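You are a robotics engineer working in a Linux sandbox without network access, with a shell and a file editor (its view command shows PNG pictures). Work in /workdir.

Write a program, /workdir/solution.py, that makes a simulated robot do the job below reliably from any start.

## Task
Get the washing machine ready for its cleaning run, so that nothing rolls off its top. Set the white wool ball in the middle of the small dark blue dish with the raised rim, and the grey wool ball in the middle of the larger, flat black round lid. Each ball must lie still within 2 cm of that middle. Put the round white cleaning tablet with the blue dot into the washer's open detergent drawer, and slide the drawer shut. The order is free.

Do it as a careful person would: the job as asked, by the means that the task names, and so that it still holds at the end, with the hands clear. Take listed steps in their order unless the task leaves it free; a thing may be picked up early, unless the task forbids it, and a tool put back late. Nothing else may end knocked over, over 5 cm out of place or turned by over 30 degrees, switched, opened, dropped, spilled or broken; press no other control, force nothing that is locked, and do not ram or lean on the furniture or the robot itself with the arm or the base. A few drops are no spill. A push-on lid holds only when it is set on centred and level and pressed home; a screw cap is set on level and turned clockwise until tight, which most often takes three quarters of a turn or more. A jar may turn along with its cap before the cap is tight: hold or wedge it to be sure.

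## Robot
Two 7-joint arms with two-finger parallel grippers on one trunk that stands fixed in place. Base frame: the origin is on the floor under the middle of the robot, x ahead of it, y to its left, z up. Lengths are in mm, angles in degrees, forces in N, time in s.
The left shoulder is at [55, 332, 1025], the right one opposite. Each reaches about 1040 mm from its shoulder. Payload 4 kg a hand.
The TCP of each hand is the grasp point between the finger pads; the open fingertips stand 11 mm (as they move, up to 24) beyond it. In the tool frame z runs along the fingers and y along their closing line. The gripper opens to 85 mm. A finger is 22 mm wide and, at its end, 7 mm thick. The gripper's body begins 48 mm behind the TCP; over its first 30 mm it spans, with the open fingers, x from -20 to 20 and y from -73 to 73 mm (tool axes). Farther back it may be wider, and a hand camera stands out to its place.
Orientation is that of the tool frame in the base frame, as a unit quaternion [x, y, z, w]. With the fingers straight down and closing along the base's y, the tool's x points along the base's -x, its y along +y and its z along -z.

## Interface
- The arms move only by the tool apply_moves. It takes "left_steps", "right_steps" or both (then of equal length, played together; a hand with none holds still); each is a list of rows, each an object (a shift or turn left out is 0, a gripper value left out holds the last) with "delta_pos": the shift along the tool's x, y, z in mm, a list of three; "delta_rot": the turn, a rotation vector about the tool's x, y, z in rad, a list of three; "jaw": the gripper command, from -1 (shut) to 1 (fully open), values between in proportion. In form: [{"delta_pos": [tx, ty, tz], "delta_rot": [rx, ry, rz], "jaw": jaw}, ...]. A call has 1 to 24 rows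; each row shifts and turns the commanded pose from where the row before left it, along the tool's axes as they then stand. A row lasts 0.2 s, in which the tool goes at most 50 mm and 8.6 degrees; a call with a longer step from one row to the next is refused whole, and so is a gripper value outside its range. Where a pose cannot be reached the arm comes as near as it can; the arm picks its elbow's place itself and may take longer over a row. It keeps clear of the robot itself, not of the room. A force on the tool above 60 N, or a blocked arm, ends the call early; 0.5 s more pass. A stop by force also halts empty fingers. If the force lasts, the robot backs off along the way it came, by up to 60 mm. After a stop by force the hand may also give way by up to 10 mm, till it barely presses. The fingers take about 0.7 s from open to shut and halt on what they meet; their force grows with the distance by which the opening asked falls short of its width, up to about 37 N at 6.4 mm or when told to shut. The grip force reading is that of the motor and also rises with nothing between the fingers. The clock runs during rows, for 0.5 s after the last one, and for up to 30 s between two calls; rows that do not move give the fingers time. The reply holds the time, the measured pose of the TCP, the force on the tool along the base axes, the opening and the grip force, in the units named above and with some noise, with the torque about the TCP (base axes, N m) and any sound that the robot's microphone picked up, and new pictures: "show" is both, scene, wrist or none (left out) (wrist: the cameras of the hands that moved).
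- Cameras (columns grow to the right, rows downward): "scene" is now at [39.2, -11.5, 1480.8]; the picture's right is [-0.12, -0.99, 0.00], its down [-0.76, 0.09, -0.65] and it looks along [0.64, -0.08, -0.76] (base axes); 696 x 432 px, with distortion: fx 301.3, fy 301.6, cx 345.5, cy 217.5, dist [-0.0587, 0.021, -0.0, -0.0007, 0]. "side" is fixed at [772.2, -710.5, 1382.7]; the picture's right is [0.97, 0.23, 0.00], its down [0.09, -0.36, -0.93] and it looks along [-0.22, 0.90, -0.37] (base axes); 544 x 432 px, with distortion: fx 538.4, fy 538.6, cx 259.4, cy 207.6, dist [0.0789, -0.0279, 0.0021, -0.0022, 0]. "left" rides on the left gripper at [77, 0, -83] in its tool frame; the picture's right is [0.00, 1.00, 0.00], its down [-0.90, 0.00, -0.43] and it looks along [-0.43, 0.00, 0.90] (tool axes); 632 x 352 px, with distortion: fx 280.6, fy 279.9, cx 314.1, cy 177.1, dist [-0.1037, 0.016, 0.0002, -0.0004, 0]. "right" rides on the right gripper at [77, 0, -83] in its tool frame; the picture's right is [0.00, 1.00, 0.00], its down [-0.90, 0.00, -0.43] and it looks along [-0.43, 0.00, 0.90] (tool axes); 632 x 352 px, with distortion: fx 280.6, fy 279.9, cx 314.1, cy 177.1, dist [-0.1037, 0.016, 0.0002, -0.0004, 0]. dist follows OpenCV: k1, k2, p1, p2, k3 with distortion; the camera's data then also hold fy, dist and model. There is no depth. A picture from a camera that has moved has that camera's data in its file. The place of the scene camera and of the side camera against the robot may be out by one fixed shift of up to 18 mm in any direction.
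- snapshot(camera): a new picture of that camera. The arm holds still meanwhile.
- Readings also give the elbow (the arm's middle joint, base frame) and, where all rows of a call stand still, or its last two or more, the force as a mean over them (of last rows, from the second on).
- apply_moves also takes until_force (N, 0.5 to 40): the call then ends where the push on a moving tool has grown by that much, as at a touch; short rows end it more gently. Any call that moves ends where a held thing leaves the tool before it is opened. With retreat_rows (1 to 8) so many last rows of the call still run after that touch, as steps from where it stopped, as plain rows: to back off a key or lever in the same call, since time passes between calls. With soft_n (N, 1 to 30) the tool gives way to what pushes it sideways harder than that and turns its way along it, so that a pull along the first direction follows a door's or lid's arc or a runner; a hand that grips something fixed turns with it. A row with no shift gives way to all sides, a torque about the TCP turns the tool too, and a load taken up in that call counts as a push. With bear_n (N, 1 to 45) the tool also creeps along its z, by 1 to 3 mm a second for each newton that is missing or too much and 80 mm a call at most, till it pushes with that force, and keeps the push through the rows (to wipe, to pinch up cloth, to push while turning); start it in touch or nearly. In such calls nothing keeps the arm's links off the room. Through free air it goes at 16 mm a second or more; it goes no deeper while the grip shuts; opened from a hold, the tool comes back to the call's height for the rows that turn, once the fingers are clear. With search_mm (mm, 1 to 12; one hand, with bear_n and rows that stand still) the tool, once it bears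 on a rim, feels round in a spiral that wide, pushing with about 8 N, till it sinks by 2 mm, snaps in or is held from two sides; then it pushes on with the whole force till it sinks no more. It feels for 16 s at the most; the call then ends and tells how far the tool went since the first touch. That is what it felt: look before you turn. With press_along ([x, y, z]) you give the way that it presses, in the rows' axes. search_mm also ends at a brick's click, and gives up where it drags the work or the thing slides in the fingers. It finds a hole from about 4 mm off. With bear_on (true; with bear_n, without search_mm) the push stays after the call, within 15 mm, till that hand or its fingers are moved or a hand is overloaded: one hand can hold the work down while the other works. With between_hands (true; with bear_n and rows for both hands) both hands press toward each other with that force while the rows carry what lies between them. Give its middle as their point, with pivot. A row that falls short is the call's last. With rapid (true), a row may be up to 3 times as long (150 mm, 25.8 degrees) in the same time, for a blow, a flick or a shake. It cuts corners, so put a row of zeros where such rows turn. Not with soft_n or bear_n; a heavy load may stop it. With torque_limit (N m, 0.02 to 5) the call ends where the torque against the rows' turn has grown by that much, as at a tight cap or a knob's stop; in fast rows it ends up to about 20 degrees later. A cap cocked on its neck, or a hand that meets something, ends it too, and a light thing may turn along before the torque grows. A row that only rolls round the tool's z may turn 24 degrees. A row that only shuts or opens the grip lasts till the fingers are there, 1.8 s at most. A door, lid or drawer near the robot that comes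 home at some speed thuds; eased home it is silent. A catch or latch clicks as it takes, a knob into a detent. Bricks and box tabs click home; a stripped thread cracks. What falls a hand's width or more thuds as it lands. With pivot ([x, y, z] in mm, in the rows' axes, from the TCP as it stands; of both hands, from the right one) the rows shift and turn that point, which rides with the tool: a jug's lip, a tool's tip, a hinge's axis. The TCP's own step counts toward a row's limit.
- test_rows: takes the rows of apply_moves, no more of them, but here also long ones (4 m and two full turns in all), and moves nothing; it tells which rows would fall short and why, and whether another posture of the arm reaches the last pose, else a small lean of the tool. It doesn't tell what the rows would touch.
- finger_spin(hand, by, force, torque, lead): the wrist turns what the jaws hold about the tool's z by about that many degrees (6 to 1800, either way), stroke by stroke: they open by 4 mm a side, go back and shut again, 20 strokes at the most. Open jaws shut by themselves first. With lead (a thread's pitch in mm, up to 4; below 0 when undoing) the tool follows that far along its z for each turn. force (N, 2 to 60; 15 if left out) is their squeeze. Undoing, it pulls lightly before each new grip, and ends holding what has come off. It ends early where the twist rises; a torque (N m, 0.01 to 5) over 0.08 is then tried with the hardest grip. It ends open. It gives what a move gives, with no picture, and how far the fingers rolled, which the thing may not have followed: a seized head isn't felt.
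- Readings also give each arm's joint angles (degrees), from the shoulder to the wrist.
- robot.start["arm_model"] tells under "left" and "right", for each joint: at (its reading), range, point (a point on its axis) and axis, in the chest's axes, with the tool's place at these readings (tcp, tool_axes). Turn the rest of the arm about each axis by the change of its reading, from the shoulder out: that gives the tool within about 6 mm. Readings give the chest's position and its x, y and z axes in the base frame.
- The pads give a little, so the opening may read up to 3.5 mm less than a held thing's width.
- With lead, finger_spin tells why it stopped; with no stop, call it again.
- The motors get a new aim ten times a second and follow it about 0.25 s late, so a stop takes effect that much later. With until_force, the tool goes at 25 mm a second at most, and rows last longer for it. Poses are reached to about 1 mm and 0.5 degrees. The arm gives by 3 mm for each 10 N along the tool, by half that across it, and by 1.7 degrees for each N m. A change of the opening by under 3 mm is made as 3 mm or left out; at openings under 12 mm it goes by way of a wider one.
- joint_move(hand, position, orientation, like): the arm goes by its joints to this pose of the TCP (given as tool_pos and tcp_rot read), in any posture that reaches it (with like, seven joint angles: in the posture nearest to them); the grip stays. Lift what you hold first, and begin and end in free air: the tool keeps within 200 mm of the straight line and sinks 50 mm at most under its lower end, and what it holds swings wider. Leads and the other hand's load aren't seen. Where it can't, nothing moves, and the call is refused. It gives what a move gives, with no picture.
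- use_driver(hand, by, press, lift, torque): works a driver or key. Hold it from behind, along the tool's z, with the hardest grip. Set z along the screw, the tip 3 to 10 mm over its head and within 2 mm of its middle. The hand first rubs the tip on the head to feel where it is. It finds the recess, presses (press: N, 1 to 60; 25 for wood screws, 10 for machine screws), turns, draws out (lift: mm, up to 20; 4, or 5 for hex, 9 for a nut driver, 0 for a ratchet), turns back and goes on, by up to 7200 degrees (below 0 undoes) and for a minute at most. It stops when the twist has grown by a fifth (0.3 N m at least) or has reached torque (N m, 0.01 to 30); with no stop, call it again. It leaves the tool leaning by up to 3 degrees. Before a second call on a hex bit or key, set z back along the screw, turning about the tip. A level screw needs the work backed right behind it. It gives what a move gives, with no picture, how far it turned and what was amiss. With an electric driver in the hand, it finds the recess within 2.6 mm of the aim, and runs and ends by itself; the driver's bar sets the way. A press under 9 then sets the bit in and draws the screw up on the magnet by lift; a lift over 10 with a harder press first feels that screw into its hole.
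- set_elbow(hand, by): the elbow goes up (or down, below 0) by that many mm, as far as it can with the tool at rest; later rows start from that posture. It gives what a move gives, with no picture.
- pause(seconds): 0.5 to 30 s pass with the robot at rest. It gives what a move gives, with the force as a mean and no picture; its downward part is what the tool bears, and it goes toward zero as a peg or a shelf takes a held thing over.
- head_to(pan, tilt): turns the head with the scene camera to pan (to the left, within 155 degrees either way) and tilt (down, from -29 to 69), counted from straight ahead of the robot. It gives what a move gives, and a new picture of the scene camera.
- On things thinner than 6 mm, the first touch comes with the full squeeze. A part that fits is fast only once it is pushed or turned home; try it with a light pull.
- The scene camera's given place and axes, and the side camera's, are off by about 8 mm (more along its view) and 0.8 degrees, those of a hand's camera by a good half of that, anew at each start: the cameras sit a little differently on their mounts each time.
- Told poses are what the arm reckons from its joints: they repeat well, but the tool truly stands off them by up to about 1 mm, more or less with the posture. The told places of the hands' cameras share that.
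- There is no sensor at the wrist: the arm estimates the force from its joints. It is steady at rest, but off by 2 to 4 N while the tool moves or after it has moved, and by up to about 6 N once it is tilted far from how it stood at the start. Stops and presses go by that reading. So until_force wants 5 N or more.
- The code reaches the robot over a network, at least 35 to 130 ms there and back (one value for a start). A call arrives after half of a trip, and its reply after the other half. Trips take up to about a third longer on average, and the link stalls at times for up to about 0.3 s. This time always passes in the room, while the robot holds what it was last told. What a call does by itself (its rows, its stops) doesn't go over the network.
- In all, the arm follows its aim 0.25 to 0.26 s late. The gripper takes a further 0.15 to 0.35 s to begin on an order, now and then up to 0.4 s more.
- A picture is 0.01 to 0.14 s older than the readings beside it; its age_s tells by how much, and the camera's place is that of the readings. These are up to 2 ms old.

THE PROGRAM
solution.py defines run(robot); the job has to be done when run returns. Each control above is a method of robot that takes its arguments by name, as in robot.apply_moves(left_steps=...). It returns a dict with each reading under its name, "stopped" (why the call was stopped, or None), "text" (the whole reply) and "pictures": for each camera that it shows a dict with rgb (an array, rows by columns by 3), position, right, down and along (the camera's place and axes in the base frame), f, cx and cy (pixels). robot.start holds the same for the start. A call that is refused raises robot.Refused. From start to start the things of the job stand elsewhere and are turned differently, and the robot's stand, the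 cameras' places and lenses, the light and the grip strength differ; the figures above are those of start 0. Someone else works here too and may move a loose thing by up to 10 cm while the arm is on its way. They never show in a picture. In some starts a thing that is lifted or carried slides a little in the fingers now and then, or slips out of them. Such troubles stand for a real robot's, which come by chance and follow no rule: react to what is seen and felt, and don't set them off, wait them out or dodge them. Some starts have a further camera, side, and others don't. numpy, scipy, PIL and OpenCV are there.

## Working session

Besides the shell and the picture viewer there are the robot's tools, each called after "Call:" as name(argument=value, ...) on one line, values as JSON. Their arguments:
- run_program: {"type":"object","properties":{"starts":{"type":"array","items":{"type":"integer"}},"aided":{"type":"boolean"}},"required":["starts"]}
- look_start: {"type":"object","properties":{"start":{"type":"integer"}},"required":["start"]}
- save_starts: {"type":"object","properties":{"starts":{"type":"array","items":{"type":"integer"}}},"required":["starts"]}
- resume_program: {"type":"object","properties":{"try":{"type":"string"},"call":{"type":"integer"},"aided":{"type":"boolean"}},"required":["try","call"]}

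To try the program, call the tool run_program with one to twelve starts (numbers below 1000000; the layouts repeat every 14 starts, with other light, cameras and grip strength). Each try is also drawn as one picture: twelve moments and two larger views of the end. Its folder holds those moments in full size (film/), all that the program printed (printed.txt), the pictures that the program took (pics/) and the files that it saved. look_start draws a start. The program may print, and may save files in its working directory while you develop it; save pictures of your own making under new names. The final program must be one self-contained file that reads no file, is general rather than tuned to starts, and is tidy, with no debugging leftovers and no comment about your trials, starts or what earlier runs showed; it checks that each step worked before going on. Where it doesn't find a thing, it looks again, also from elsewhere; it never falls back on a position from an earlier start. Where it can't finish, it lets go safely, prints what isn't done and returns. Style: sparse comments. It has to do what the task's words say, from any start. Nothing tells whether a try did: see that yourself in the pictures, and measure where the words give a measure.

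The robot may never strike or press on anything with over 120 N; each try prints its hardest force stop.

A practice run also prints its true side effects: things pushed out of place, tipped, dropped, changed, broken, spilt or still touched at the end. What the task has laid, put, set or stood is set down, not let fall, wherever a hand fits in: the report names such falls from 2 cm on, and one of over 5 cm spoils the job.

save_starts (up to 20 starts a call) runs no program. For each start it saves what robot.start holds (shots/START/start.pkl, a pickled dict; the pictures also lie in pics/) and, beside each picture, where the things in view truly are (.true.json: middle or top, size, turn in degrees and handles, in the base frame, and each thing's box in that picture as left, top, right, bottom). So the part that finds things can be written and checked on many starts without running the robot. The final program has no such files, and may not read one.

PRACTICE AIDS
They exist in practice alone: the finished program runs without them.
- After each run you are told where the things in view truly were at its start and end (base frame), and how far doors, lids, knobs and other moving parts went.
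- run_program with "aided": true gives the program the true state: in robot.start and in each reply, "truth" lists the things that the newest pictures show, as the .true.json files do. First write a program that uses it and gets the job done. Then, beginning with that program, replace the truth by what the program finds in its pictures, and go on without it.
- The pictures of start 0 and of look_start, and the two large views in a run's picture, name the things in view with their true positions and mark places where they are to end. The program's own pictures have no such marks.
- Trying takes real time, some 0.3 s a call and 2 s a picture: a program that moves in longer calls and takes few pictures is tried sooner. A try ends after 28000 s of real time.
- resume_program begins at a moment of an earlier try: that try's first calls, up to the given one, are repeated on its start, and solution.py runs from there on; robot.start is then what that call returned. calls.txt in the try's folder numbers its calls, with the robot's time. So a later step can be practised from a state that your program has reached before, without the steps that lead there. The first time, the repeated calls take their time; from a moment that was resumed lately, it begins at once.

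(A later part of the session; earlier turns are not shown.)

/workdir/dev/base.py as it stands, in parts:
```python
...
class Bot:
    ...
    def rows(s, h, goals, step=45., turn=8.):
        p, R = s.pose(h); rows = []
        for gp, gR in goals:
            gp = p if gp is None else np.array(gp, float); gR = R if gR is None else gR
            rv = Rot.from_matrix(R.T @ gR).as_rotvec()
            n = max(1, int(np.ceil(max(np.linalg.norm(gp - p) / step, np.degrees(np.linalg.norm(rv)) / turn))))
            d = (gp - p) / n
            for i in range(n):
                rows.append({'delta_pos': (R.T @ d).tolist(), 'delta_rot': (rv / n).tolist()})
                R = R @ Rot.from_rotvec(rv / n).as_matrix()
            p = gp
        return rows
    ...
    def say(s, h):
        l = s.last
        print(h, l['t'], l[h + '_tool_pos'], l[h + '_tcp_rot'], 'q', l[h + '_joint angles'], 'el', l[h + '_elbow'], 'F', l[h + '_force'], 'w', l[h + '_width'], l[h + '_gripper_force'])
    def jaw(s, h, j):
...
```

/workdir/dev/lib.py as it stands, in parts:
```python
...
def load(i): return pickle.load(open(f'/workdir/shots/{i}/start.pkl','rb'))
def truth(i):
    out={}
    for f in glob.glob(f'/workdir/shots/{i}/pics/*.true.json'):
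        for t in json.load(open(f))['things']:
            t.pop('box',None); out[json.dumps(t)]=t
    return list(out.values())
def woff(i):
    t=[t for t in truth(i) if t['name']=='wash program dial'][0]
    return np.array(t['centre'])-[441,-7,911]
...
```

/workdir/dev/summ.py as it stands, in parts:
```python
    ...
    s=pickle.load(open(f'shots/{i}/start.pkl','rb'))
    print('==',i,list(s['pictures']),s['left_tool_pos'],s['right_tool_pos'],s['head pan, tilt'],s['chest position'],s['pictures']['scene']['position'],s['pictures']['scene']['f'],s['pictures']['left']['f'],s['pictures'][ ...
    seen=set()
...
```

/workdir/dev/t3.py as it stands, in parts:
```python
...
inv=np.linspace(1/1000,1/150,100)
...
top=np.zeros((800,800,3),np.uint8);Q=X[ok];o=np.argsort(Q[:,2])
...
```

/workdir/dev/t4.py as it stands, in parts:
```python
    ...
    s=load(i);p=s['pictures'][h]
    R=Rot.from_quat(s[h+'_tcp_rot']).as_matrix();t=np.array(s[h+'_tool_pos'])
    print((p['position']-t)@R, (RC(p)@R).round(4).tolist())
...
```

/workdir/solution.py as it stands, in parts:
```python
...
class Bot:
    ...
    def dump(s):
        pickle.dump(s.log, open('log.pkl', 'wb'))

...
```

View /workdir/dev/m0.png

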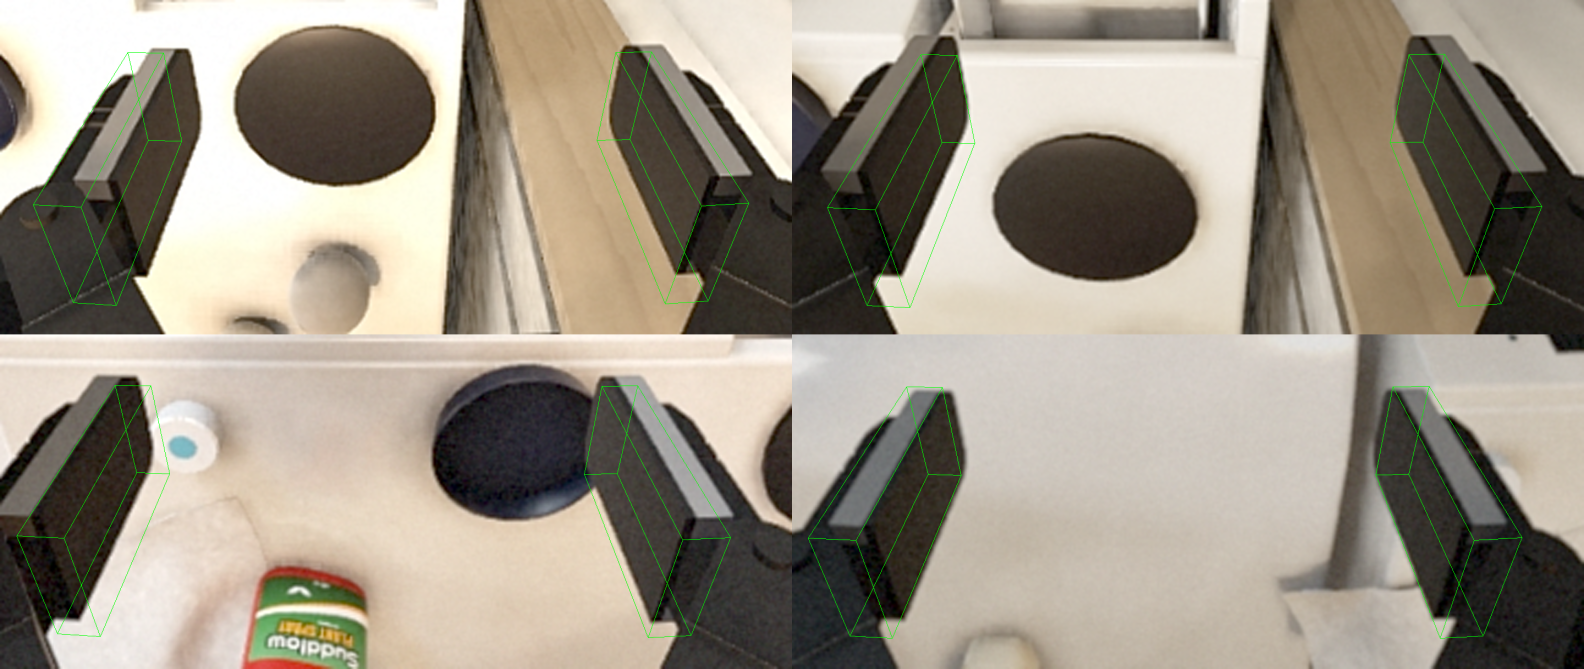

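```bash
cd /workdir/dev; mkdir -p src; cat > src/a_head.py <<'E'
"""Get the washer ready: tablet into the drawer, drawer shut, each wool ball onto its rest.

Lengths are in mm, angles in degrees, forces in N. A hand pose is
[x, y, z, lean toward x, lean toward y, yaw of the camera's side].
"""
from itertools import product

import cv2
import numpy as np
from scipy.optimize import least_squares
from scipy.spatial import cKDTree
from scipy.spatial.transform import Rotation

UP = np.array([0.0, 0.0, 1.0])

# The washer. Its frame lies on the drawer's middle line, under the front edge of the top.
TOP = 970.0
TOP_EXTENT = np.array([[0.0, -577.0], [725.0, 112.0]])
DRAWER_FLOOR = 868.0
DRAWER_TRAVEL = 170.0
HANDLE_X, HANDLE_Z = -74.0, 878.0
WASHER_BODY = ((-50, -577, 0), (725, 112, TOP))
FURNITURE = [((135, 158, 0), (900, 1000, 2500)),      # cupboard and side wall
             ((0, -1400, 0), (900, -577, 930))]       # dryer

# Radius, height, and the height of the face that a thing can lie on.
SIZES = {'white ball': (33.0, 66.0, 0.0), 'grey ball': (33.0, 66.0, 0.0), 'tablet': (22.0, 18.0, 0.0),
         'dish': (56.0, 18.0, 4.0), 'lid': (72.0, 12.0, 12.0)}
RESTS = {'grey ball': 'lid', 'white ball': 'dish'}
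BALL_RADIUS = 33.0

# The hand as spheres (x, y, z, radius) in the tool frame.
FULL_OPENING = 85.0
HAND_BODY = np.array([
    (0, 0, -72, 26), (0, 30, -72, 22), (0, -30, -72, 22), (0, 53, -62, 21), (0, -53, -62, 21),
    (0, 45, -90, 21), (0, -45, -90, 21), (0, 0, -118, 42), (0, 0, -155, 45), (0, 0, -195, 45),
    (0, 0, -235, 46), (0, 0, -275, 48), (0, 0, -310, 52), (-43, 0, -96, 17), (-43, 0, -116, 17),
    (85, 0, -96, 21), (55, 0, -115, 14), (66, 25, -157, 27), (66, -25, -157, 27)], float)


class Setback(Exception):
    """A step did not work out."""


def unit(v):
    return v / np.maximum(np.linalg.norm(v, axis=-1, keepdims=True), 1e-9)


def flat_distance(a, b):
    return float(np.linalg.norm(np.asarray(a)[:2] - np.asarray(b)[:2]))


def lean_rotation(lean):
    lean = np.reshape(lean, (-1, 2))
    return Rotation.from_rotvec(np.c_[lean[:, 1], -lean[:, 0], np.zeros(len(lean))], degrees=True)


def tool_axes(pose):
    flat = np.reshape(pose, (-1, 6))
    turn = lean_rotation(flat[:, 3:5]) * Rotation.from_euler('z', flat[:, 5:], degrees=True)
    return (turn.as_matrix() * [1, -1, -1]).reshape(np.shape(pose)[:-1] + (3, 3))


def make_pose(point, tilt=0.0, heading=0.0, roll=0.0):
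    angle = np.radians(heading)
    return np.array([*point, tilt * np.cos(angle), tilt * np.sin(angle), heading + roll], float)


def shifted(pose, by):
    return pose + np.r_[by, 0.0, 0.0, 0.0]


def backed_off(pose, distance):
    moved = np.array(pose, float)
    moved[..., :3] -= distance * tool_axes(pose)[..., 2]
    return moved


def subdivide(poses, step, turn):
    """The poses along a path, without the first, at most step and turn apart."""
    out = []
    for a, b in zip(poses[:-1], poses[1:]):
        change = b - a
        count = max(np.linalg.norm(change[:3]) / step, np.linalg.norm(change[3:]) / turn, 1)
        out.extend(np.linspace(a, b, int(np.ceil(count)) + 1)[1:])
    return np.array(out)


class Washer:
    def __init__(self, x, y, yaw, opening):
        self.origin = np.array([x, y, 0.0])
        self.yaw = yaw
        self.opening = opening
        self.axes = Rotation.from_euler('z', yaw, degrees=True).as_matrix()

    def to_base(self, points):
        return np.asarray(points, float) @ self.axes.T + self.origin

    def to_local(self, points):
        return (np.asarray(points, float) - self.origin) @ self.axes


E
cat > src/c_motion.py <<'E'
class Arm:
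    def __init__(self, robot, side):
        self.robot = robot
        self.side = side
        self.reading = robot.start
        self.camera_shift = None
        self.held = None
        model = robot.start['arm_model'][side]
        chest = np.array(robot.start['chest position'], float)
        points = np.array(model['point'], float) + chest
        self.shoulder = np.r_[points[0, :2], points[1, 2]]
        self.upper = np.linalg.norm(points[3] - points[1])
        self.fore = np.linalg.norm(points[5] - points[3])
        self.hand = np.linalg.norm(model['tcp'] + chest - points[5])
        self.roll_sign = np.sign(np.dot(model['axis'][6], model['tcp'] + chest - points[5]))

    def read(self, name):
        return np.array(self.reading[f'{self.side}_{name}'], float)

    @property
    def axes(self):
        return Rotation.from_quat(self.read('tcp_rot')).as_matrix()

    @property
    def pose(self):
        point, axes = self.read('tool_pos'), self.axes
        lean = np.degrees(np.arccos(np.clip(-axes[2, 2], -1, 1))) * unit(axes[:2, 2])
        side = lean_rotation(lean).inv().apply(axes[:, 0])[0]
        expected = self.bearing(point) - self.roll_sign * self.read('joint angles')[6]
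        yaw = expected + (np.degrees(np.arctan2(side[1], side[0])) - expected + 180) % 360 - 180
        return np.r_[point, lean, yaw]

    def bearing(self, point):
        offset = np.asarray(point)[..., :2] - self.shoulder[:2]
        return np.degrees(np.arctan2(offset[..., 1], offset[..., 0]))

    def links(self, poses, axes):
        """Elbow and wrist with the elbow up, and the slack to the nearest joint limit."""
        wrist = poses[:, :3] - self.hand * axes[:, :, 2]
        span = np.linalg.norm(wrist - self.shoulder, axis=1)
        line = unit(wrist - self.shoulder)
        along = (span ** 2 + self.upper ** 2 - self.fore ** 2) / (2 * span)
        height = np.sqrt(np.maximum(self.upper ** 2 - along ** 2, 0))
        elbow = self.shoulder + along[:, None] * line + height[:, None] * unit(UP - line[:, 2:] * line)
        forearm = unit(wrist - elbow)
        hinge = np.cross(forearm, axes[:, :, 2])
        bend = np.degrees(np.arctan2(np.sum(hinge * unit(np.cross(UP, line)), 1),
                                     np.sum(forearm * axes[:, :, 2], 1)))
        roll = np.abs(poses[:, 5] - self.bearing(wrist))
        slack = np.min([self.upper + self.fore - 4 - span, span - 260,
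                        2 * (bend - 6), 3 * (116 - bend), 2 * (172 - roll)], axis=0)
        return elbow, wrist, slack

    def rows(self, path, step):
        here, axes, rows = self.read('tool_pos'), self.axes, []
        for pose in subdivide([self.pose, *path], step, min(7.5, step / 3)):
            goal = tool_axes(pose)
            rows.append({'delta_pos': ((pose[:3] - here) @ axes).tolist(),
                         'delta_rot': Rotation.from_matrix(axes.T @ goal).as_rotvec().tolist()})
            here, axes = pose[:3], goal
        return rows

    def play(self, rows, **options):
        """Returns why the rows ended early, or None."""
        for first in range(0, len(rows), 24):
            self.reading = self.robot.apply_moves(**{f'{self.side}_steps': rows[first:first + 24]}, **options)
            if self.reading['stopped']:
                return self.reading['stopped']
        return None

    def move(self, *path, step=40.0, **options):
        stopped = self.play(self.rows(path, step), **options)
        if stopped:
            raise Setback(f'the {self.side} arm was stopped: {stopped}')
        if np.linalg.norm(self.pose[:3] - path[-1][:3]) > 12:
            raise Setback(f'the {self.side} arm fell short')

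    def feel(self, goal, force, step):
        """Moves until something pushes back; tells whether it did."""
        return self.play(self.rows([goal], step), until_force=force) is not None

    def set_opening(self, width):
        self.play([{'jaw': float(np.clip(2 * width / FULL_OPENING - 1, -1, 1))}])


def box_distance(points, low, high):
    outside = np.maximum(np.subtract(low, points), points - np.asarray(high))
    return np.linalg.norm(np.maximum(outside, 0), axis=-1) + np.minimum(outside.max(-1), 0)


class Room:
    """What the hands keep clear of, and the choice of grasps and routes."""

    def __init__(self, washer):
        self.washer = washer
        self.things = {}
        self.set_clutter(np.empty((0, 3)))

    def set_clutter(self, points):
        self.clutter = points
        columns = [points - [0, 0, drop] for drop in np.arange(0, 400, 15)]
        filled = np.concatenate(columns)
        self.tree = cKDTree(np.unique(np.round(filled[filled[:, 2] > TOP] / 8), axis=0) * 8)

    def note(self, name, centre):
        self.things[name] = centre
        own = np.linalg.norm((self.clutter - centre)[:, :2], axis=1) < SIZES[name][0] + 22
        own &= self.clutter[:, 2] < centre[2] + SIZES[name][1] / 2 + 22
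        if own.any():
            self.set_clutter(self.clutter[~own])

    def margins(self, arm, poses, opening, ignore=()):
        """For each pose, the least of the clearances and of the joints' slack."""
        axes = tool_axes(poses)
        elbow, wrist, slack = arm.links(poses, axes)
        tips = [(0, side * (opening / 2 + out), z, 11) for side in (-1, 1) for out, z in ((0, 6), (2, -12), (8, -32))]
        if arm.held:
            radius = SIZES[arm.held][0]
            tips.append((0, 0, 0, radius) if arm.held in RESTS else (0, 0, 6, radius))
        spheres = np.vstack([tips, HAND_BODY])
        centres = poses[:, None, :3] + np.einsum('nij,kj->nki', axes, spheres[:, :3])
        share = np.linspace(0.2, 1, 5)[:, None]
        centres = np.concatenate([centres, wrist[:, None] + share * (elbow - wrist)[:, None]], axis=1)
        radii = np.r_[spheres[:, 3], [50.0] * 5]
        body = np.arange(len(radii)) >= len(tips)

        local = self.washer.to_local(centres)
        gaps = [self.tree.query(centres, distance_upper_bound=100)[0] - radii]
        gaps += [box_distance(local, *box) - radii for box in FURNITURE]
        gaps.append(np.where(body, 2 * (box_distance(local, *WASHER_BODY) - radii), np.inf))
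        for name, centre in self.things.items():
            radius, height, _ = SIZES[name]
            offset = centres - centre
            if name in RESTS:
                gap = np.linalg.norm(offset, axis=-1) - radius - radii
            else:
                section = np.stack([np.linalg.norm(offset[..., :2], axis=-1), offset[..., 2]], axis=-1)
                gap = 2 * (box_distance(section, (-radius, -height), (radius, height / 2)) - radii)
            if name != arm.held:
                gaps.append(np.where(body, gap, np.inf) if name in ignore else gap)
        return np.minimum(np.min(gaps, axis=(0, 2)), slack)

    def best_pose(self, arm, point, opening, ignore, tilts, rolls, approach):
        """The roomiest, most upright way to bring the TCP to the point: (cost, pose)."""
        options = np.array([(tilt, swing, roll) for tilt, swing, roll in product(tilts, range(-40, 41, 5), rolls)
                            if tilt or not swing])
        poses = np.array([make_pose(point, tilt, arm.bearing(point) + swing, roll) for tilt, swing, roll in options])
        stages = [poses, shifted(poses, 32 * UP)] + [backed_off(poses, part * approach) for part in (0.5, 1)]
        margin = np.min([self.margins(arm, stage, opening, ignore) for stage in stages], axis=0)
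        cost = np.abs(options) @ [0.4, 0.1, 0.1] + 0.1 * np.maximum(32 - margin, 0) ** 2
        cost[margin < 1] = np.inf
        return cost.min(), poses[cost.argmin()]

    def route(self, arm, goal, opening, ignore=(), start=None):
        """The shortest roomy path to the goal, with up to two points on the way."""
        start = arm.pose if start is None else start
        ends = self.margins(arm, np.array([start, goal]), opening, ignore)
        inward = unit((arm.shoulder - (start[:3] + goal[:3]) / 2) * [1, 1, 0])
        across = np.cross(UP, unit((goal - start)[:3]))
        paths = [[start, goal]]
        for share, rise, back, aside in product((0.05, 0.3), (0, 45, 100, 170, 250), (0, 90, 180), (0, -70, 70, -140, 140)):
            detour = rise * UP + back * inward + aside * across
            paths.append([start, *(shifted(start + t * (goal - start), detour) for t in (share, 1 - share)), goal])
        lengths = [np.linalg.norm(np.diff(path, axis=0)[:, :3], axis=1).sum() for path in paths]
        best, best_cost = None, np.inf
        for index in np.argsort(lengths):
            if lengths[index] >= best_cost:
                break
            margin = self.margins(arm, subdivide(paths[index], 15, 5), opening, ignore).min()
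            cost = lengths[index] + 12 * max(min(30, ends.min()) - margin, 0)
            if margin > min(2, ends.min() - 3) and cost < best_cost:
                best, best_cost = paths[index], cost
        if best is None:
            raise Setback(f'no clear way for the {arm.side} arm')
        return best[1:]


E
cat > t5.py <<'E'
exec(open('src/a_head.py').read()+open('src/c_motion.py').read())
import lib,pickle,time,types,os
if not os.path.exists('cloud0.npy'):
    src=open('t3.py').read(); g={}; exec(src,g); Q=g['Q']; Q=Q[Q[:,2]>TOP+25]
    c,n=np.unique(np.round(Q/10),axis=0,return_counts=True); np.save('cloud0.npy',c[n>=6]*10)
C=np.load('cloud0.npy'); 
for b in ([829,166],[729,246],[548,-26],[523,-276]): C=C[np.linalg.norm(C[:,:2]-b,axis=1)>62]
print(len(C))
for i in range(14):
    s=lib.load(i); rob=types.SimpleNamespace(start=s); off=lib.woff(i)
    arms=[Arm(rob,h) for h in('left','right')]
    room=Room(Washer(485+off[0],227+off[1],0,125)); room.set_clutter(C+off)
    T=lib.truth(i); balls=sorted([t['centre'] for t in T if t['name']=='dryer ball'],key=lambda c:c[1])
    g=lambda n:np.array([t['centre'] for t in T if t['name']==n][0])
    for n,c in (('white ball',balls[0]),('grey ball',balls[1]),('dish',g('soap coaster')),('lid',g('black lid'))): room.things[n]=np.array(c)
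    print(i,[a.pose.round()[3:].tolist() for a in arms])
    for n,r in RESTS.items():
        for a in arms:
            t=time.time()
            c,p=room.best_pose(a,room.things[n],85,[n],range(0,76,5),(0,-20,20),90)
            dst=np.r_[room.things[r][:2],TOP+SIZES[r][2]+33]
            c2,p2=room.best_pose(a,dst,85,[n,r],range(0,76,5),(0,),90)
            f=lambda c,p,ig:'inf' if c==np.inf else f'cost {c:.0f} tilt {np.hypot(*p[3:5]):.0f} sw {np.degrees(np.arctan2(p[4],p[3]))-a.bearing(p):.0f} yaw {p[5]:.0f} m {room.margins(a,p[None],85,ig)[0]:.0f}'
            print('   ',n,a.side,f(c,p,[n]),'|',f(c2,p2,[n,r]))
        room.things[n]=dst
print(time.time()-t)
E
python3 t5.py
```

```text
2.070415735244751 43787
1012
0 [[-0.0, 0.0, -180.0], [0.0, 0.0, 180.0]]
    grey ball left cost 40 tilt 10 sw 0 yaw -7 m 13 | cost 0 tilt 0 sw 8 yaw -8 m 70
    grey ball right cost 54 tilt 45 sw 0 yaw 41 m 13 | cost 12 tilt 30 sw 0 yaw 49 m 62
    white ball left cost 46 tilt 25 sw 0 yaw -12 m 13 | cost 3 tilt 5 sw 5 yaw -31 m 31
    white ball right cost 56 tilt 50 sw 0 yaw 33 m 13 | cost 0 tilt 0 sw -32 yaw 32 m 49
1 [[0.0, 0.0, -180.0], [0.0, 0.0, 180.0]]
    grey ball left cost 48 tilt 30 sw 0 yaw -8 m 13 | cost 3 tilt 5 sw 0 yaw -14 m 67
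    grey ball right cost 61 tilt 60 sw -5 yaw 30 m 13 | cost 12 tilt 30 sw 0 yaw 40 m 43
    white ball left inf | cost 4 tilt 10 sw 0 yaw -35 m 62
    white ball right inf | cost 2 tilt 5 sw 0 yaw 29 m 36
2 [[0.0, 0.0, -180.0], [0.0, 0.0, 180.0]]
    grey ball left cost 56 tilt 50 sw 0 yaw -9 m 13 | cost 0 tilt 0 sw 11 yaw -11 m 91
    grey ball right inf | cost 10 tilt 25 sw 0 yaw 49 m 54
    white ball left cost 95 tilt 65 sw -25 yaw -27 m 13 | cost 0 tilt 0 sw 35 yaw -35 m 48
    white ball right inf | cost 0 tilt 0 sw -34 yaw 34 m 36
3 [[0.0, 0.0, -180.0], [0.0, 0.0, 180.0]]
    grey ball left cost 44 tilt 20 sw 0 yaw -8 m 13 | cost 0 tilt 0 sw 13 yaw -13 m 63
    grey ball right cost 56 tilt 50 sw 0 yaw 38 m 13 | cost 12 tilt 30 sw 0 yaw 43 m 59
    white ball left inf | cost 2 tilt 5 sw 0 yaw -36 m 52
    white ball right inf | cost 4 tilt 5 sw -25 yaw 6 m 33
4 [[0.0, -0.0, -180.0], [0.0, -0.0, -180.0]]
    grey ball left cost 46 tilt 25 sw 0 yaw -16 m 13 | cost 0 tilt 0 sw 13 yaw -13 m 63
    grey ball right cost 54 tilt 45 sw 0 yaw 31 m 13 | cost 10 tilt 25 sw 0 yaw 48 m 65
    white ball left inf | cost 2 tilt 5 sw 0 yaw -41 m 51
    white ball right cost 100 tilt 45 sw -35 yaw -23 m 4 | cost 0 tilt 0 sw -29 yaw 29 m 57
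5 [[0.0, 0.0, -180.0], [0.0, 0.0, 180.0]]
    grey ball left cost 46 tilt 20 sw 20 yaw 13 m 13 | cost 0 tilt 0 sw 15 yaw -15 m 82
    grey ball right cost 58 tilt 55 sw 0 yaw 38 m 13 | cost 10 tilt 25 sw 0 yaw 42 m 53
    white ball left cost 63 tilt 60 sw -10 yaw -50 m 13 | cost 4 tilt 10 sw 0 yaw -38 m 48
    white ball right inf | cost 0 tilt 0 sw -27 yaw 27 m 57
6 [[0.0, 0.0, -180.0], [0.0, 0.0, 180.0]]
    grey ball left cost 45 tilt 20 sw 5 yaw 1 m 13 | cost 0 tilt 0 sw 7 yaw -7 m 70
    grey ball right cost 62 tilt 60 sw -10 yaw 30 m 13 | cost 14 tilt 35 sw 0 yaw 47 m 57
    white ball left cost 50 tilt 35 sw 0 yaw -11 m 13 | cost 2 tilt 5 sw 0 yaw -33 m 58
    white ball right cost 62 tilt 60 sw -15 yaw 17 m 13 | cost 2 tilt 5 sw 0 yaw 32 m 47
7 [[0.0, -0.0, -180.0], [0.0, -0.0, -180.0]]
    grey ball left cost 46 tilt 25 sw 0 yaw -14 m 13 | cost 0 tilt 0 sw 17 yaw -17 m 98
    grey ball right cost 54 tilt 45 sw 0 yaw 33 m 13 | cost 8 tilt 20 sw 0 yaw 47 m 71
    white ball left inf | cost 60 tilt 60 sw -30 yaw -56 m 14
    white ball right cost 104 tilt 60 sw -40 yaw -50 m 5 | cost 61 tilt 65 sw -40 yaw -18 m 14
8 [[0.0, 0.0, -180.0], [0.0, 0.0, 180.0]]
    grey ball left cost 48 tilt 20 sw 35 yaw 29 m 13 | cost 0 tilt 0 sw 16 yaw -16 m 77
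    grey ball right cost 58 tilt 55 sw 0 yaw 39 m 13 | cost 10 tilt 25 sw 0 yaw 42 m 59
    white ball left cost 60 tilt 50 sw -15 yaw -19 m 13 | cost 17 tilt 25 sw 25 yaw -5 m 26
    white ball right cost 64 tilt 55 sw -40 yaw 0 m 13 | cost 9 tilt 20 sw -5 yaw 19 m 29
9 [[0.0, 0.0, -180.0], [0.0, 0.0, 180.0]]
    grey ball left cost 44 tilt 20 sw 0 yaw -6 m 13 | cost 0 tilt 0 sw 13 yaw -13 m 104
    grey ball right cost 58 tilt 55 sw 0 yaw 39 m 13 | cost 10 tilt 25 sw 0 yaw 46 m 56
    white ball left cost 50 tilt 35 sw -0 yaw -14 m 13 | cost 3 tilt 5 sw 5 yaw -31 m 31
    white ball right cost 59 tilt 55 sw -10 yaw 20 m 13 | cost 0 tilt 0 sw -32 yaw 32 m 51
10 [[-0.0, -0.0, -180.0], [0.0, 0.0, 180.0]]
    grey ball left cost 52 tilt 40 sw 0 yaw -14 m 13 | cost 2 tilt 5 sw 0 yaw -18 m 69
    grey ball right cost 58 tilt 55 sw 0 yaw 28 m 13 | cost 10 tilt 25 sw 0 yaw 39 m 52
    white ball left cost 60 tilt 55 sw -15 yaw -38 m 13 | cost 6 tilt 15 sw 0 yaw -35 m 55
    white ball right cost 99 tilt 65 sw -40 yaw -41 m 6 | cost 5 tilt 5 sw -25 yaw 1 m 30
11 [[0.0, 0.0, -180.0], [0.0, 0.0, 180.0]]
    grey ball left cost 42 tilt 15 sw 0 yaw -12 m 13 | cost 0 tilt 0 sw 18 yaw -18 m 92
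    grey ball right cost 52 tilt 40 sw 0 yaw 36 m 13 | cost 8 tilt 20 sw -0 yaw 42 m 51
    white ball left inf | inf
    white ball right inf | inf
12 [[0.0, 0.0, -180.0], [0.0, 0.0, 180.0]]
    grey ball left cost 46 tilt 25 sw 0 yaw -16 m 13 | cost 0 tilt 0 sw 12 yaw -12 m 47
    grey ball right cost 52 tilt 40 sw 0 yaw 31 m 13 | cost 12 tilt 30 sw 0 yaw 45 m 68
    white ball left cost 56 tilt 45 sw 0 yaw -47 m 13 | cost 2 tilt 5 sw 0 yaw -40 m 40
    white ball right cost 59 tilt 45 sw -30 yaw -28 m 13 | cost 0 tilt 0 sw -29 yaw 29 m 47
13 [[0.0, 0.0, -180.0], [0.0, 0.0, -180.0]]
    grey ball left cost 44 tilt 20 sw 0 yaw -11 m 13 | cost 0 tilt 0 sw 18 yaw -18 m 107
    grey ball right cost 54 tilt 45 sw 0 yaw 36 m 13 | cost 8 tilt 20 sw 0 yaw 44 m 60
    white ball left cost 114 tilt 55 sw -15 yaw -41 m 2 | cost 0 tilt 0 sw 35 yaw -35 m 57
    white ball right inf | cost 0 tilt 0 sw -35 yaw 35 m 49
0.1584012508392334
```

```bash
cd /workdir/dev; python3 - <<'E'
import re
s=open('src/c_motion.py').read()
s=s.replace("""            if name != arm.held:
                gaps.append(np.where(body, gap, np.inf) if name in ignore else gap)
""","""            if name not in ignore:
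                gaps.append(gap)
            elif name not in RESTS:
                gaps.append(np.where(body, gap, np.inf))
""")
open('src/c_motion.py','w').write(s)
E
cat > src/x_collect.py <<'E'
import pickle
def run(robot):
    log=[]
    arms={h:Arm(robot,h) for h in('left','right')}
    L,R=arms['left'],arms['right']
    t=[t for t in robot.start['truth'] if t['name']=='wash program dial'][0]
    w=Washer(t['centre'][0]+44,t['centre'][1]+234,0,125)
    def snap(a,tag):
        r=robot.snapshot(camera=a.side); log.append(dict(tag=tag,cam=a.side,pic=r['pictures'][a.side],truth=r.get('truth'),reading={k:v for k,v in a.reading.items() if k not in('pictures','truth')}))
        print(tag,a.pose.round(1),a.read('joint angles'),a.links(a.pose[None],tool_axes(a.pose[None]))[2])
    try:
        R.move(make_pose((330,-500,1230),20,-25)); L.move(make_pose((320,500,1230),20,25))
        r=robot.head_to(pan=0,tilt=45); log.append(dict(tag='scene',cam='scene',pic=r['pictures']['scene'],truth=r.get('truth')))
        L.move(make_pose(w.to_base((-130,0,1130)),35,0)); snap(L,'drawer')
        for k,p in enumerate([(90,-170,1235),(90,-230,1235),(110,-200,1290),(90,-260,1290)]):
            L.move(make_pose(w.to_base(p),60,-15)); snap(L,'top%d'%k)
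        L.move(make_pose((320,500,1230),20,25))
        R.move(make_pose(w.to_base((60,-480,1130)),10,0,120)); snap(R,'tab')
    finally:
        pickle.dump(log,open('log.pkl','wb'))
E
cat src/a_head.py src/c_motion.py src/x_collect.py > ../solution.py
```

```text
(no output)
```

Call:
run_program(starts=[14,15,16,17,18,19,20,21,22,23,24,25], aided=true)

```text
start 14: the program ran to its end; ended at 33 s after 18 calls; force stops 0; side effects: none; picture: runs/003_start14/film.png
truly, at the start (base frame, mm): dryer ball middle [829.0, 166.0, 1003.0], turned 116.0 degrees; soap coaster middle [548.0, -26.0, 979.0], turned 173.0 degrees; dryer ball middle [729.0, 246.0, 1003.0], turned -171.0 degrees; black lid middle [562.0, 257.0, 976.0], turned 132.0 degrees; washer cleaning tablet middle [523.0, -276.0, 979.0], turned -6.0 degrees; detergent drawer top [470.0, 227.0, 868.0], turned 0.0 degrees; detergent drawer middle [395.0, 227.0, 894.0], slid to 125.0 (shut 0.0, open 170.0); stain spray trigger middle [701.0, -100.0, 1150.0], turned to -0.0 degrees (shut 0.0, open 20.0); wash program dial middle [441.0, -7.0, 911.0], turned to 50.0 degrees (shut 0.0, open 200.0); stain spray middle [690.0, -130.0, 1083.0], turned -110.0 degrees; washer power button middle [439.0, -167.0, 881.0], slid to -0.0 (shut 0.0, open 4.0); washer start button middle [439.0, -232.0, 881.0], slid to -0.0 (shut 0.0, open 4.0); white pressing cloth middle [736.0, -252.0, 995.0], its own corners [[705.0, -411.0, 937.0], [802.0, -261.0, 970.0], [815.0, -106.0, 971.0], [594.0, -184.0, 971.0]], 51% lying open
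truly, at the end (base frame, mm): dryer ball middle [829.0, 166.0, 1003.0], turned 116.0 degrees; soap coaster middle [548.0, -26.0, 979.0], turned 173.0 degrees; dryer ball middle [729.0, 246.0, 1003.0], turned -171.0 degrees; black lid middle [562.0, 257.0, 976.0], turned 132.0 degrees; washer cleaning tablet middle [523.0, -276.0, 979.0], turned -6.0 degrees; detergent drawer top [470.0, 227.0, 868.0], turned 0.0 degrees; detergent drawer middle [395.0, 227.0, 894.0], slid to 125.0 (shut 0.0, open 170.0); stain spray middle [690.0, -130.0, 1083.0], turned -110.0 degrees; stain spray trigger middle [701.0, -100.0, 1150.0], turned to -0.0 degrees (shut 0.0, open 20.0); white pressing cloth middle [736.0, -252.0, 995.0], its own corners [[705.0, -411.0, 937.0], [802.0, -261.0, 970.0], [815.0, -106.0, 971.0], [594.0, -184.0, 971.0]], 51% lying open; washer start button middle [439.0, -232.0, 881.0], slid to -0.0 (shut 0.0, open 4.0); washer power button middle [439.0, -167.0, 881.0], slid to -0.0 (shut 0.0, open 4.0); bleach jug middle [859.0, -271.0, 1090.0], turned -55.0 degrees; wash program dial middle [441.0, -7.0, 911.0], turned to 50.0 degrees (shut 0.0, open 200.0); softener bottle middle [985.0, -265.0, 1105.0], turned -60.0 degrees
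truly, parts that move: detergent drawer slides from 0 (shut) to 170 (open) mm: 125 at the start, 125 to 125 on the way, 125 at the end; stain spray trigger turns from 0 (shut) to 20 (open) degrees: -0 at the start, -0 to -0 on the way, -0 at the end; wash program dial turns from 0 (shut) to 200 (open) degrees: 50 at the start, 50 to 50 on the way, 50 at the end; washer power button slides from 0 (shut) to 4 (open) mm: -0 at the start, -0 to -0 on the way, -0 at the end; washer start button slides from 0 (shut) to 4 (open) mm: -0 at the start, -0 to -0 on the way, -0 at the end
drawer [ 3.5340e+02  2.2680e+02  1.1294e+03  3.4900e+01 -0.0000e+00 -1.0000e-01] [-25.  -30.3 -30.7 117.  -13.5  54.8  -2.4] [101.15431102]
top0 [ 576.2   57.5 1235.5   57.8  -15.1  -14.4] [-76.5 -14.4 -95.6  95.6  -8.3  23.7  -7.2] [33.33845706]
top1 [ 575.1   -3.1 1234.7   58.2  -15.7  -15.2] [ -80.8  -21.3 -100.9   90.5  -12.5   25.6   -9.7] [35.37129316]
top2 [ 594.3   24.9 1289.    57.8  -15.9  -15.3] [ -86.9  -17.4 -103.1   81.9  -12.8   34.    -4.8] [53.3953542]
top3 [ 575.4  -31.  1290.9   57.9  -15.3  -15.1] [ -84.   -23.6 -101.4   76.8  -13.8   38.3  -10.6] [60.61505686]
tab [ 5.4530e+02 -2.5230e+02  1.1292e+03  1.0100e+01 -2.0000e-01  1.2000e+02] [ 21.6  17.2  16.8  72.   -3.7  81.5 114.3] [103.67702462]

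start 15: the program ran to its end; ended at 32 s after 18 calls; force stops 0; side effects: none; picture: runs/003_start15/film.png
truly, at the start (base frame, mm): dryer ball middle [907.0, -40.0, 1003.0], turned 89.0 degrees; soap coaster middle [589.0, -39.0, 979.0], turned -56.0 degrees; dryer ball middle [851.0, 219.0, 1003.0], turned -80.0 degrees; black lid middle [663.0, 185.0, 976.0], turned 74.0 degrees; washer cleaning tablet middle [586.0, -332.0, 979.0], turned -83.0 degrees; detergent drawer top [520.0, 177.0, 868.0], turned 0.0 degrees; detergent drawer middle [445.0, 177.0, 894.0], slid to 125.0 (shut 0.0, open 170.0); wash program dial middle [491.0, -57.0, 911.0], turned to 50.0 degrees (shut 0.0, open 200.0); washer power button middle [489.0, -217.0, 881.0], slid to -0.0 (shut 0.0, open 4.0); washer start button middle [489.0, -282.0, 881.0], slid to -0.0 (shut 0.0, open 4.0); stain spray middle [740.0, -180.0, 1083.0], turned -110.0 degrees
truly, at the end (base frame, mm): dryer ball middle [907.0, -40.0, 1003.0], turned 89.0 degrees; soap coaster middle [589.0, -39.0, 979.0], turned -56.0 degrees; dryer ball middle [851.0, 219.0, 1003.0], turned -80.0 degrees; black lid middle [663.0, 185.0, 976.0], turned 74.0 degrees; washer cleaning tablet middle [586.0, -332.0, 979.0], turned -83.0 degrees; detergent drawer top [520.0, 177.0, 868.0], turned 0.0 degrees; detergent drawer middle [445.0, 177.0, 894.0], slid to 125.0 (shut 0.0, open 170.0); stain spray middle [740.0, -180.0, 1083.0], turned -110.0 degrees; stain spray trigger middle [751.0, -150.0, 1150.0], turned to -0.0 degrees (shut 0.0, open 20.0); white pressing cloth middle [786.0, -302.0, 995.0], its own corners [[755.0, -461.0, 937.0], [852.0, -311.0, 970.0], [865.0, -156.0, 971.0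], [644.0, -234.0, 971.0]], 51% lying open; washer start button middle [489.0, -282.0, 881.0], slid to -0.0 (shut 0.0, open 4.0); washer power button middle [489.0, -217.0, 881.0], slid to -0.0 (shut 0.0, open 4.0); bleach jug middle [909.0, -321.0, 1090.0], turned -55.0 degrees; wash program dial middle [491.0, -57.0, 911.0], turned to 50.0 degrees (shut 0.0, open 200.0); softener bottle middle [1035.0, -315.0, 1105.0], turned -60.0 degrees
truly, parts that move: detergent drawer slides from 0 (shut) to 170 (open) mm: 125 at the start, 125 to 125 on the way, 125 at the end; wash program dial turns from 0 (shut) to 200 (open) degrees: 50 at the start, 50 to 50 on the way, 50 at the end; washer power button slides from 0 (shut) to 4 (open) mm: -0 at the start, -0 to -0 on the way, -0 at the end; washer start button slides from 0 (shut) to 4 (open) mm: -0 at the start, -0 to -0 on the way, -0 at the end; stain spray trigger turns from 0 (shut) to 20 (open) degrees: -0 at the start, -0 to -0 on the way, -0 at the end
drawer [4.0470e+02 1.7710e+02 1.1281e+03 3.4600e+01 3.0000e-01 1.0000e-01] [-14.7 -15.3 -41.  110.1   7.5  50.8 -31.3] [94.33857742]
top0 [ 624.8    6.5 1235.9   58.1  -15.7  -15.3] [  2.8  18.  -50.6  85.4  66.6  42.9 -65.4] [35.48262996]
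top1 [ 624.7  -53.2 1236.1   58.3  -15.4  -14.9] [ 15.3  23.7 -47.5  77.9  71.7  51.  -69.1] [42.11937669]
top2 [ 644.2  -22.8 1289.7   58.   -15.8  -15.3] [  8.8  23.2 -52.5  69.7  64.5  53.5 -55.9] [58.73895941]
top3 [ 625.2  -83.3 1290.    58.   -15.6  -15.1] [ 21.3  27.  -48.9  63.5  69.1  60.3 -59.6] [66.44364154]
tab [ 5.9430e+02 -3.0280e+02  1.1274e+03  9.7000e+00 -4.0000e-01  1.2040e+02] [  8.9  23.7   9.7  62.3  -3.5  84.6 120. ] [94.65340664]

start 16: the program ran to its end; ended at 32 s after 18 calls; force stops 0; side effects: none; picture: runs/003_start16/film.png
truly, at the start (base frame, mm): dryer ball middle [937.0, -27.0, 1003.0], turned -119.0 degrees; soap coaster middle [542.0, -2.0, 979.0], turned 84.0 degrees; dryer ball middle [961.0, 195.0, 1003.0], turned 33.0 degrees; black lid middle [555.0, 235.0, 976.0], turned 1.0 degrees; washer cleaning tablet middle [537.0, -207.0, 979.0], turned 121.0 degrees; detergent drawer top [470.0, 227.0, 868.0], turned 0.0 degrees; detergent drawer middle [395.0, 227.0, 894.0], slid to 125.0 (shut 0.0, open 170.0); wash program dial middle [441.0, -7.0, 911.0], turned to 50.0 degrees (shut 0.0, open 200.0); washer power button middle [439.0, -167.0, 881.0], slid to -0.0 (shut 0.0, open 4.0); stain spray trigger middle [701.0, -100.0, 1150.0], turned to -0.0 degrees (shut 0.0, open 20.0); washer start button middle [439.0, -232.0, 881.0], slid to -0.0 (shut 0.0, open 4.0); stain spray middle [690.0, -130.0, 1083.0], turned -110.0 degrees; white pressing cloth middle [736.0, -252.0, 995.0], its own corners [[705.0, -411.0, 937.0], [802.0, -261.0, 970.0], [815.0, -106.0, 971.0], [594.0, -184.0, 971.0]], 51% lying open
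truly, at the end (base frame, mm): dryer ball middle [937.0, -27.0, 1003.0], turned -119.0 degrees; soap coaster middle [542.0, -2.0, 979.0], turned 84.0 degrees; dryer ball middle [961.0, 195.0, 1003.0], turned 33.0 degrees; black lid middle [555.0, 235.0, 976.0], turned 1.0 degrees; washer cleaning tablet middle [537.0, -207.0, 979.0], turned 121.0 degrees; detergent drawer top [470.0, 227.0, 868.0], turned 0.0 degrees; detergent drawer middle [395.0, 227.0, 894.0], slid to 125.0 (shut 0.0, open 170.0); stain spray middle [690.0, -130.0, 1083.0], turned -110.0 degrees; stain spray trigger middle [701.0, -100.0, 1150.0], turned to -0.0 degrees (shut 0.0, open 20.0); white pressing cloth middle [736.0, -252.0, 995.0], its own corners [[705.0, -411.0, 937.0], [802.0, -261.0, 970.0], [815.0, -106.0, 971.0], [594.0, -184.0, 971.0]], 51% lying open; washer start button middle [439.0, -232.0, 881.0], slid to -0.0 (shut 0.0, open 4.0); washer power button middle [439.0, -167.0, 881.0], slid to -0.0 (shut 0.0, open 4.0); bleach jug middle [859.0, -271.0, 1090.0], turned -55.0 degrees; wash program dial middle [441.0, -7.0, 911.0], turned to 50.0 degrees (shut 0.0, open 200.0); softener bottle middle [985.0, -265.0, 1105.0], turned -60.0 degrees
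truly, parts that move: detergent drawer slides from 0 (shut) to 170 (open) mm: 125 at the start, 125 to 125 on the way, 125 at the end; wash program dial turns from 0 (shut) to 200 (open) degrees: 50 at the start, 50 to 50 on the way, 50 at the end; washer power button slides from 0 (shut) to 4 (open) mm: -0 at the start, -0 to -0 on the way, -0 at the end; stain spray trigger turns from 0 (shut) to 20 (open) degrees: -0 at the start, -0 to -0 on the way, -0 at the end; washer start button slides from 0 (shut) to 4 (open) mm: -0 at the start, -0 to -0 on the way, -0 at the end
drawer [3.5470e+02 2.2640e+02 1.1286e+03 3.5200e+01 4.0000e-01 1.0000e-01] [-13.3 -27.1 -27.6 117.2  -3.8  52.9 -14.1] [100.89883408]
top0 [ 575.1   56.6 1234.9   57.4  -15.5  -15. ] [-19.9   8.8 -66.2  95.6  58.1  36.8 -61.4] [33.86460952]
top1 [ 575.1   -2.9 1235.9   58.2  -15.6  -15.2] [ -1.2  15.6 -60.6  90.5  70.5  47.7 -72.4] [36.01028757]
top2 [ 594.1   27.9 1290.1   58.   -15.6  -15.3] [-10.5  14.8 -66.3  82.   60.1  49.3 -56.8] [53.54301065]
top3 [ 575.4  -33.3 1290.2   57.9  -15.2  -14.7] [  7.1  18.9 -60.7  76.8  67.9  58.8 -64.4] [60.64239275]
tab [ 5.451e+02 -2.531e+02  1.130e+03  9.900e+00  2.000e-01  1.200e+02] [ 14.4  17.    6.8  71.6  -0.7  81.6 112. ] [103.07141091]

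start 17: the program ran to its end; ended at 32 s after 18 calls; force stops 0; side effects: none; picture: runs/003_start17/film.png
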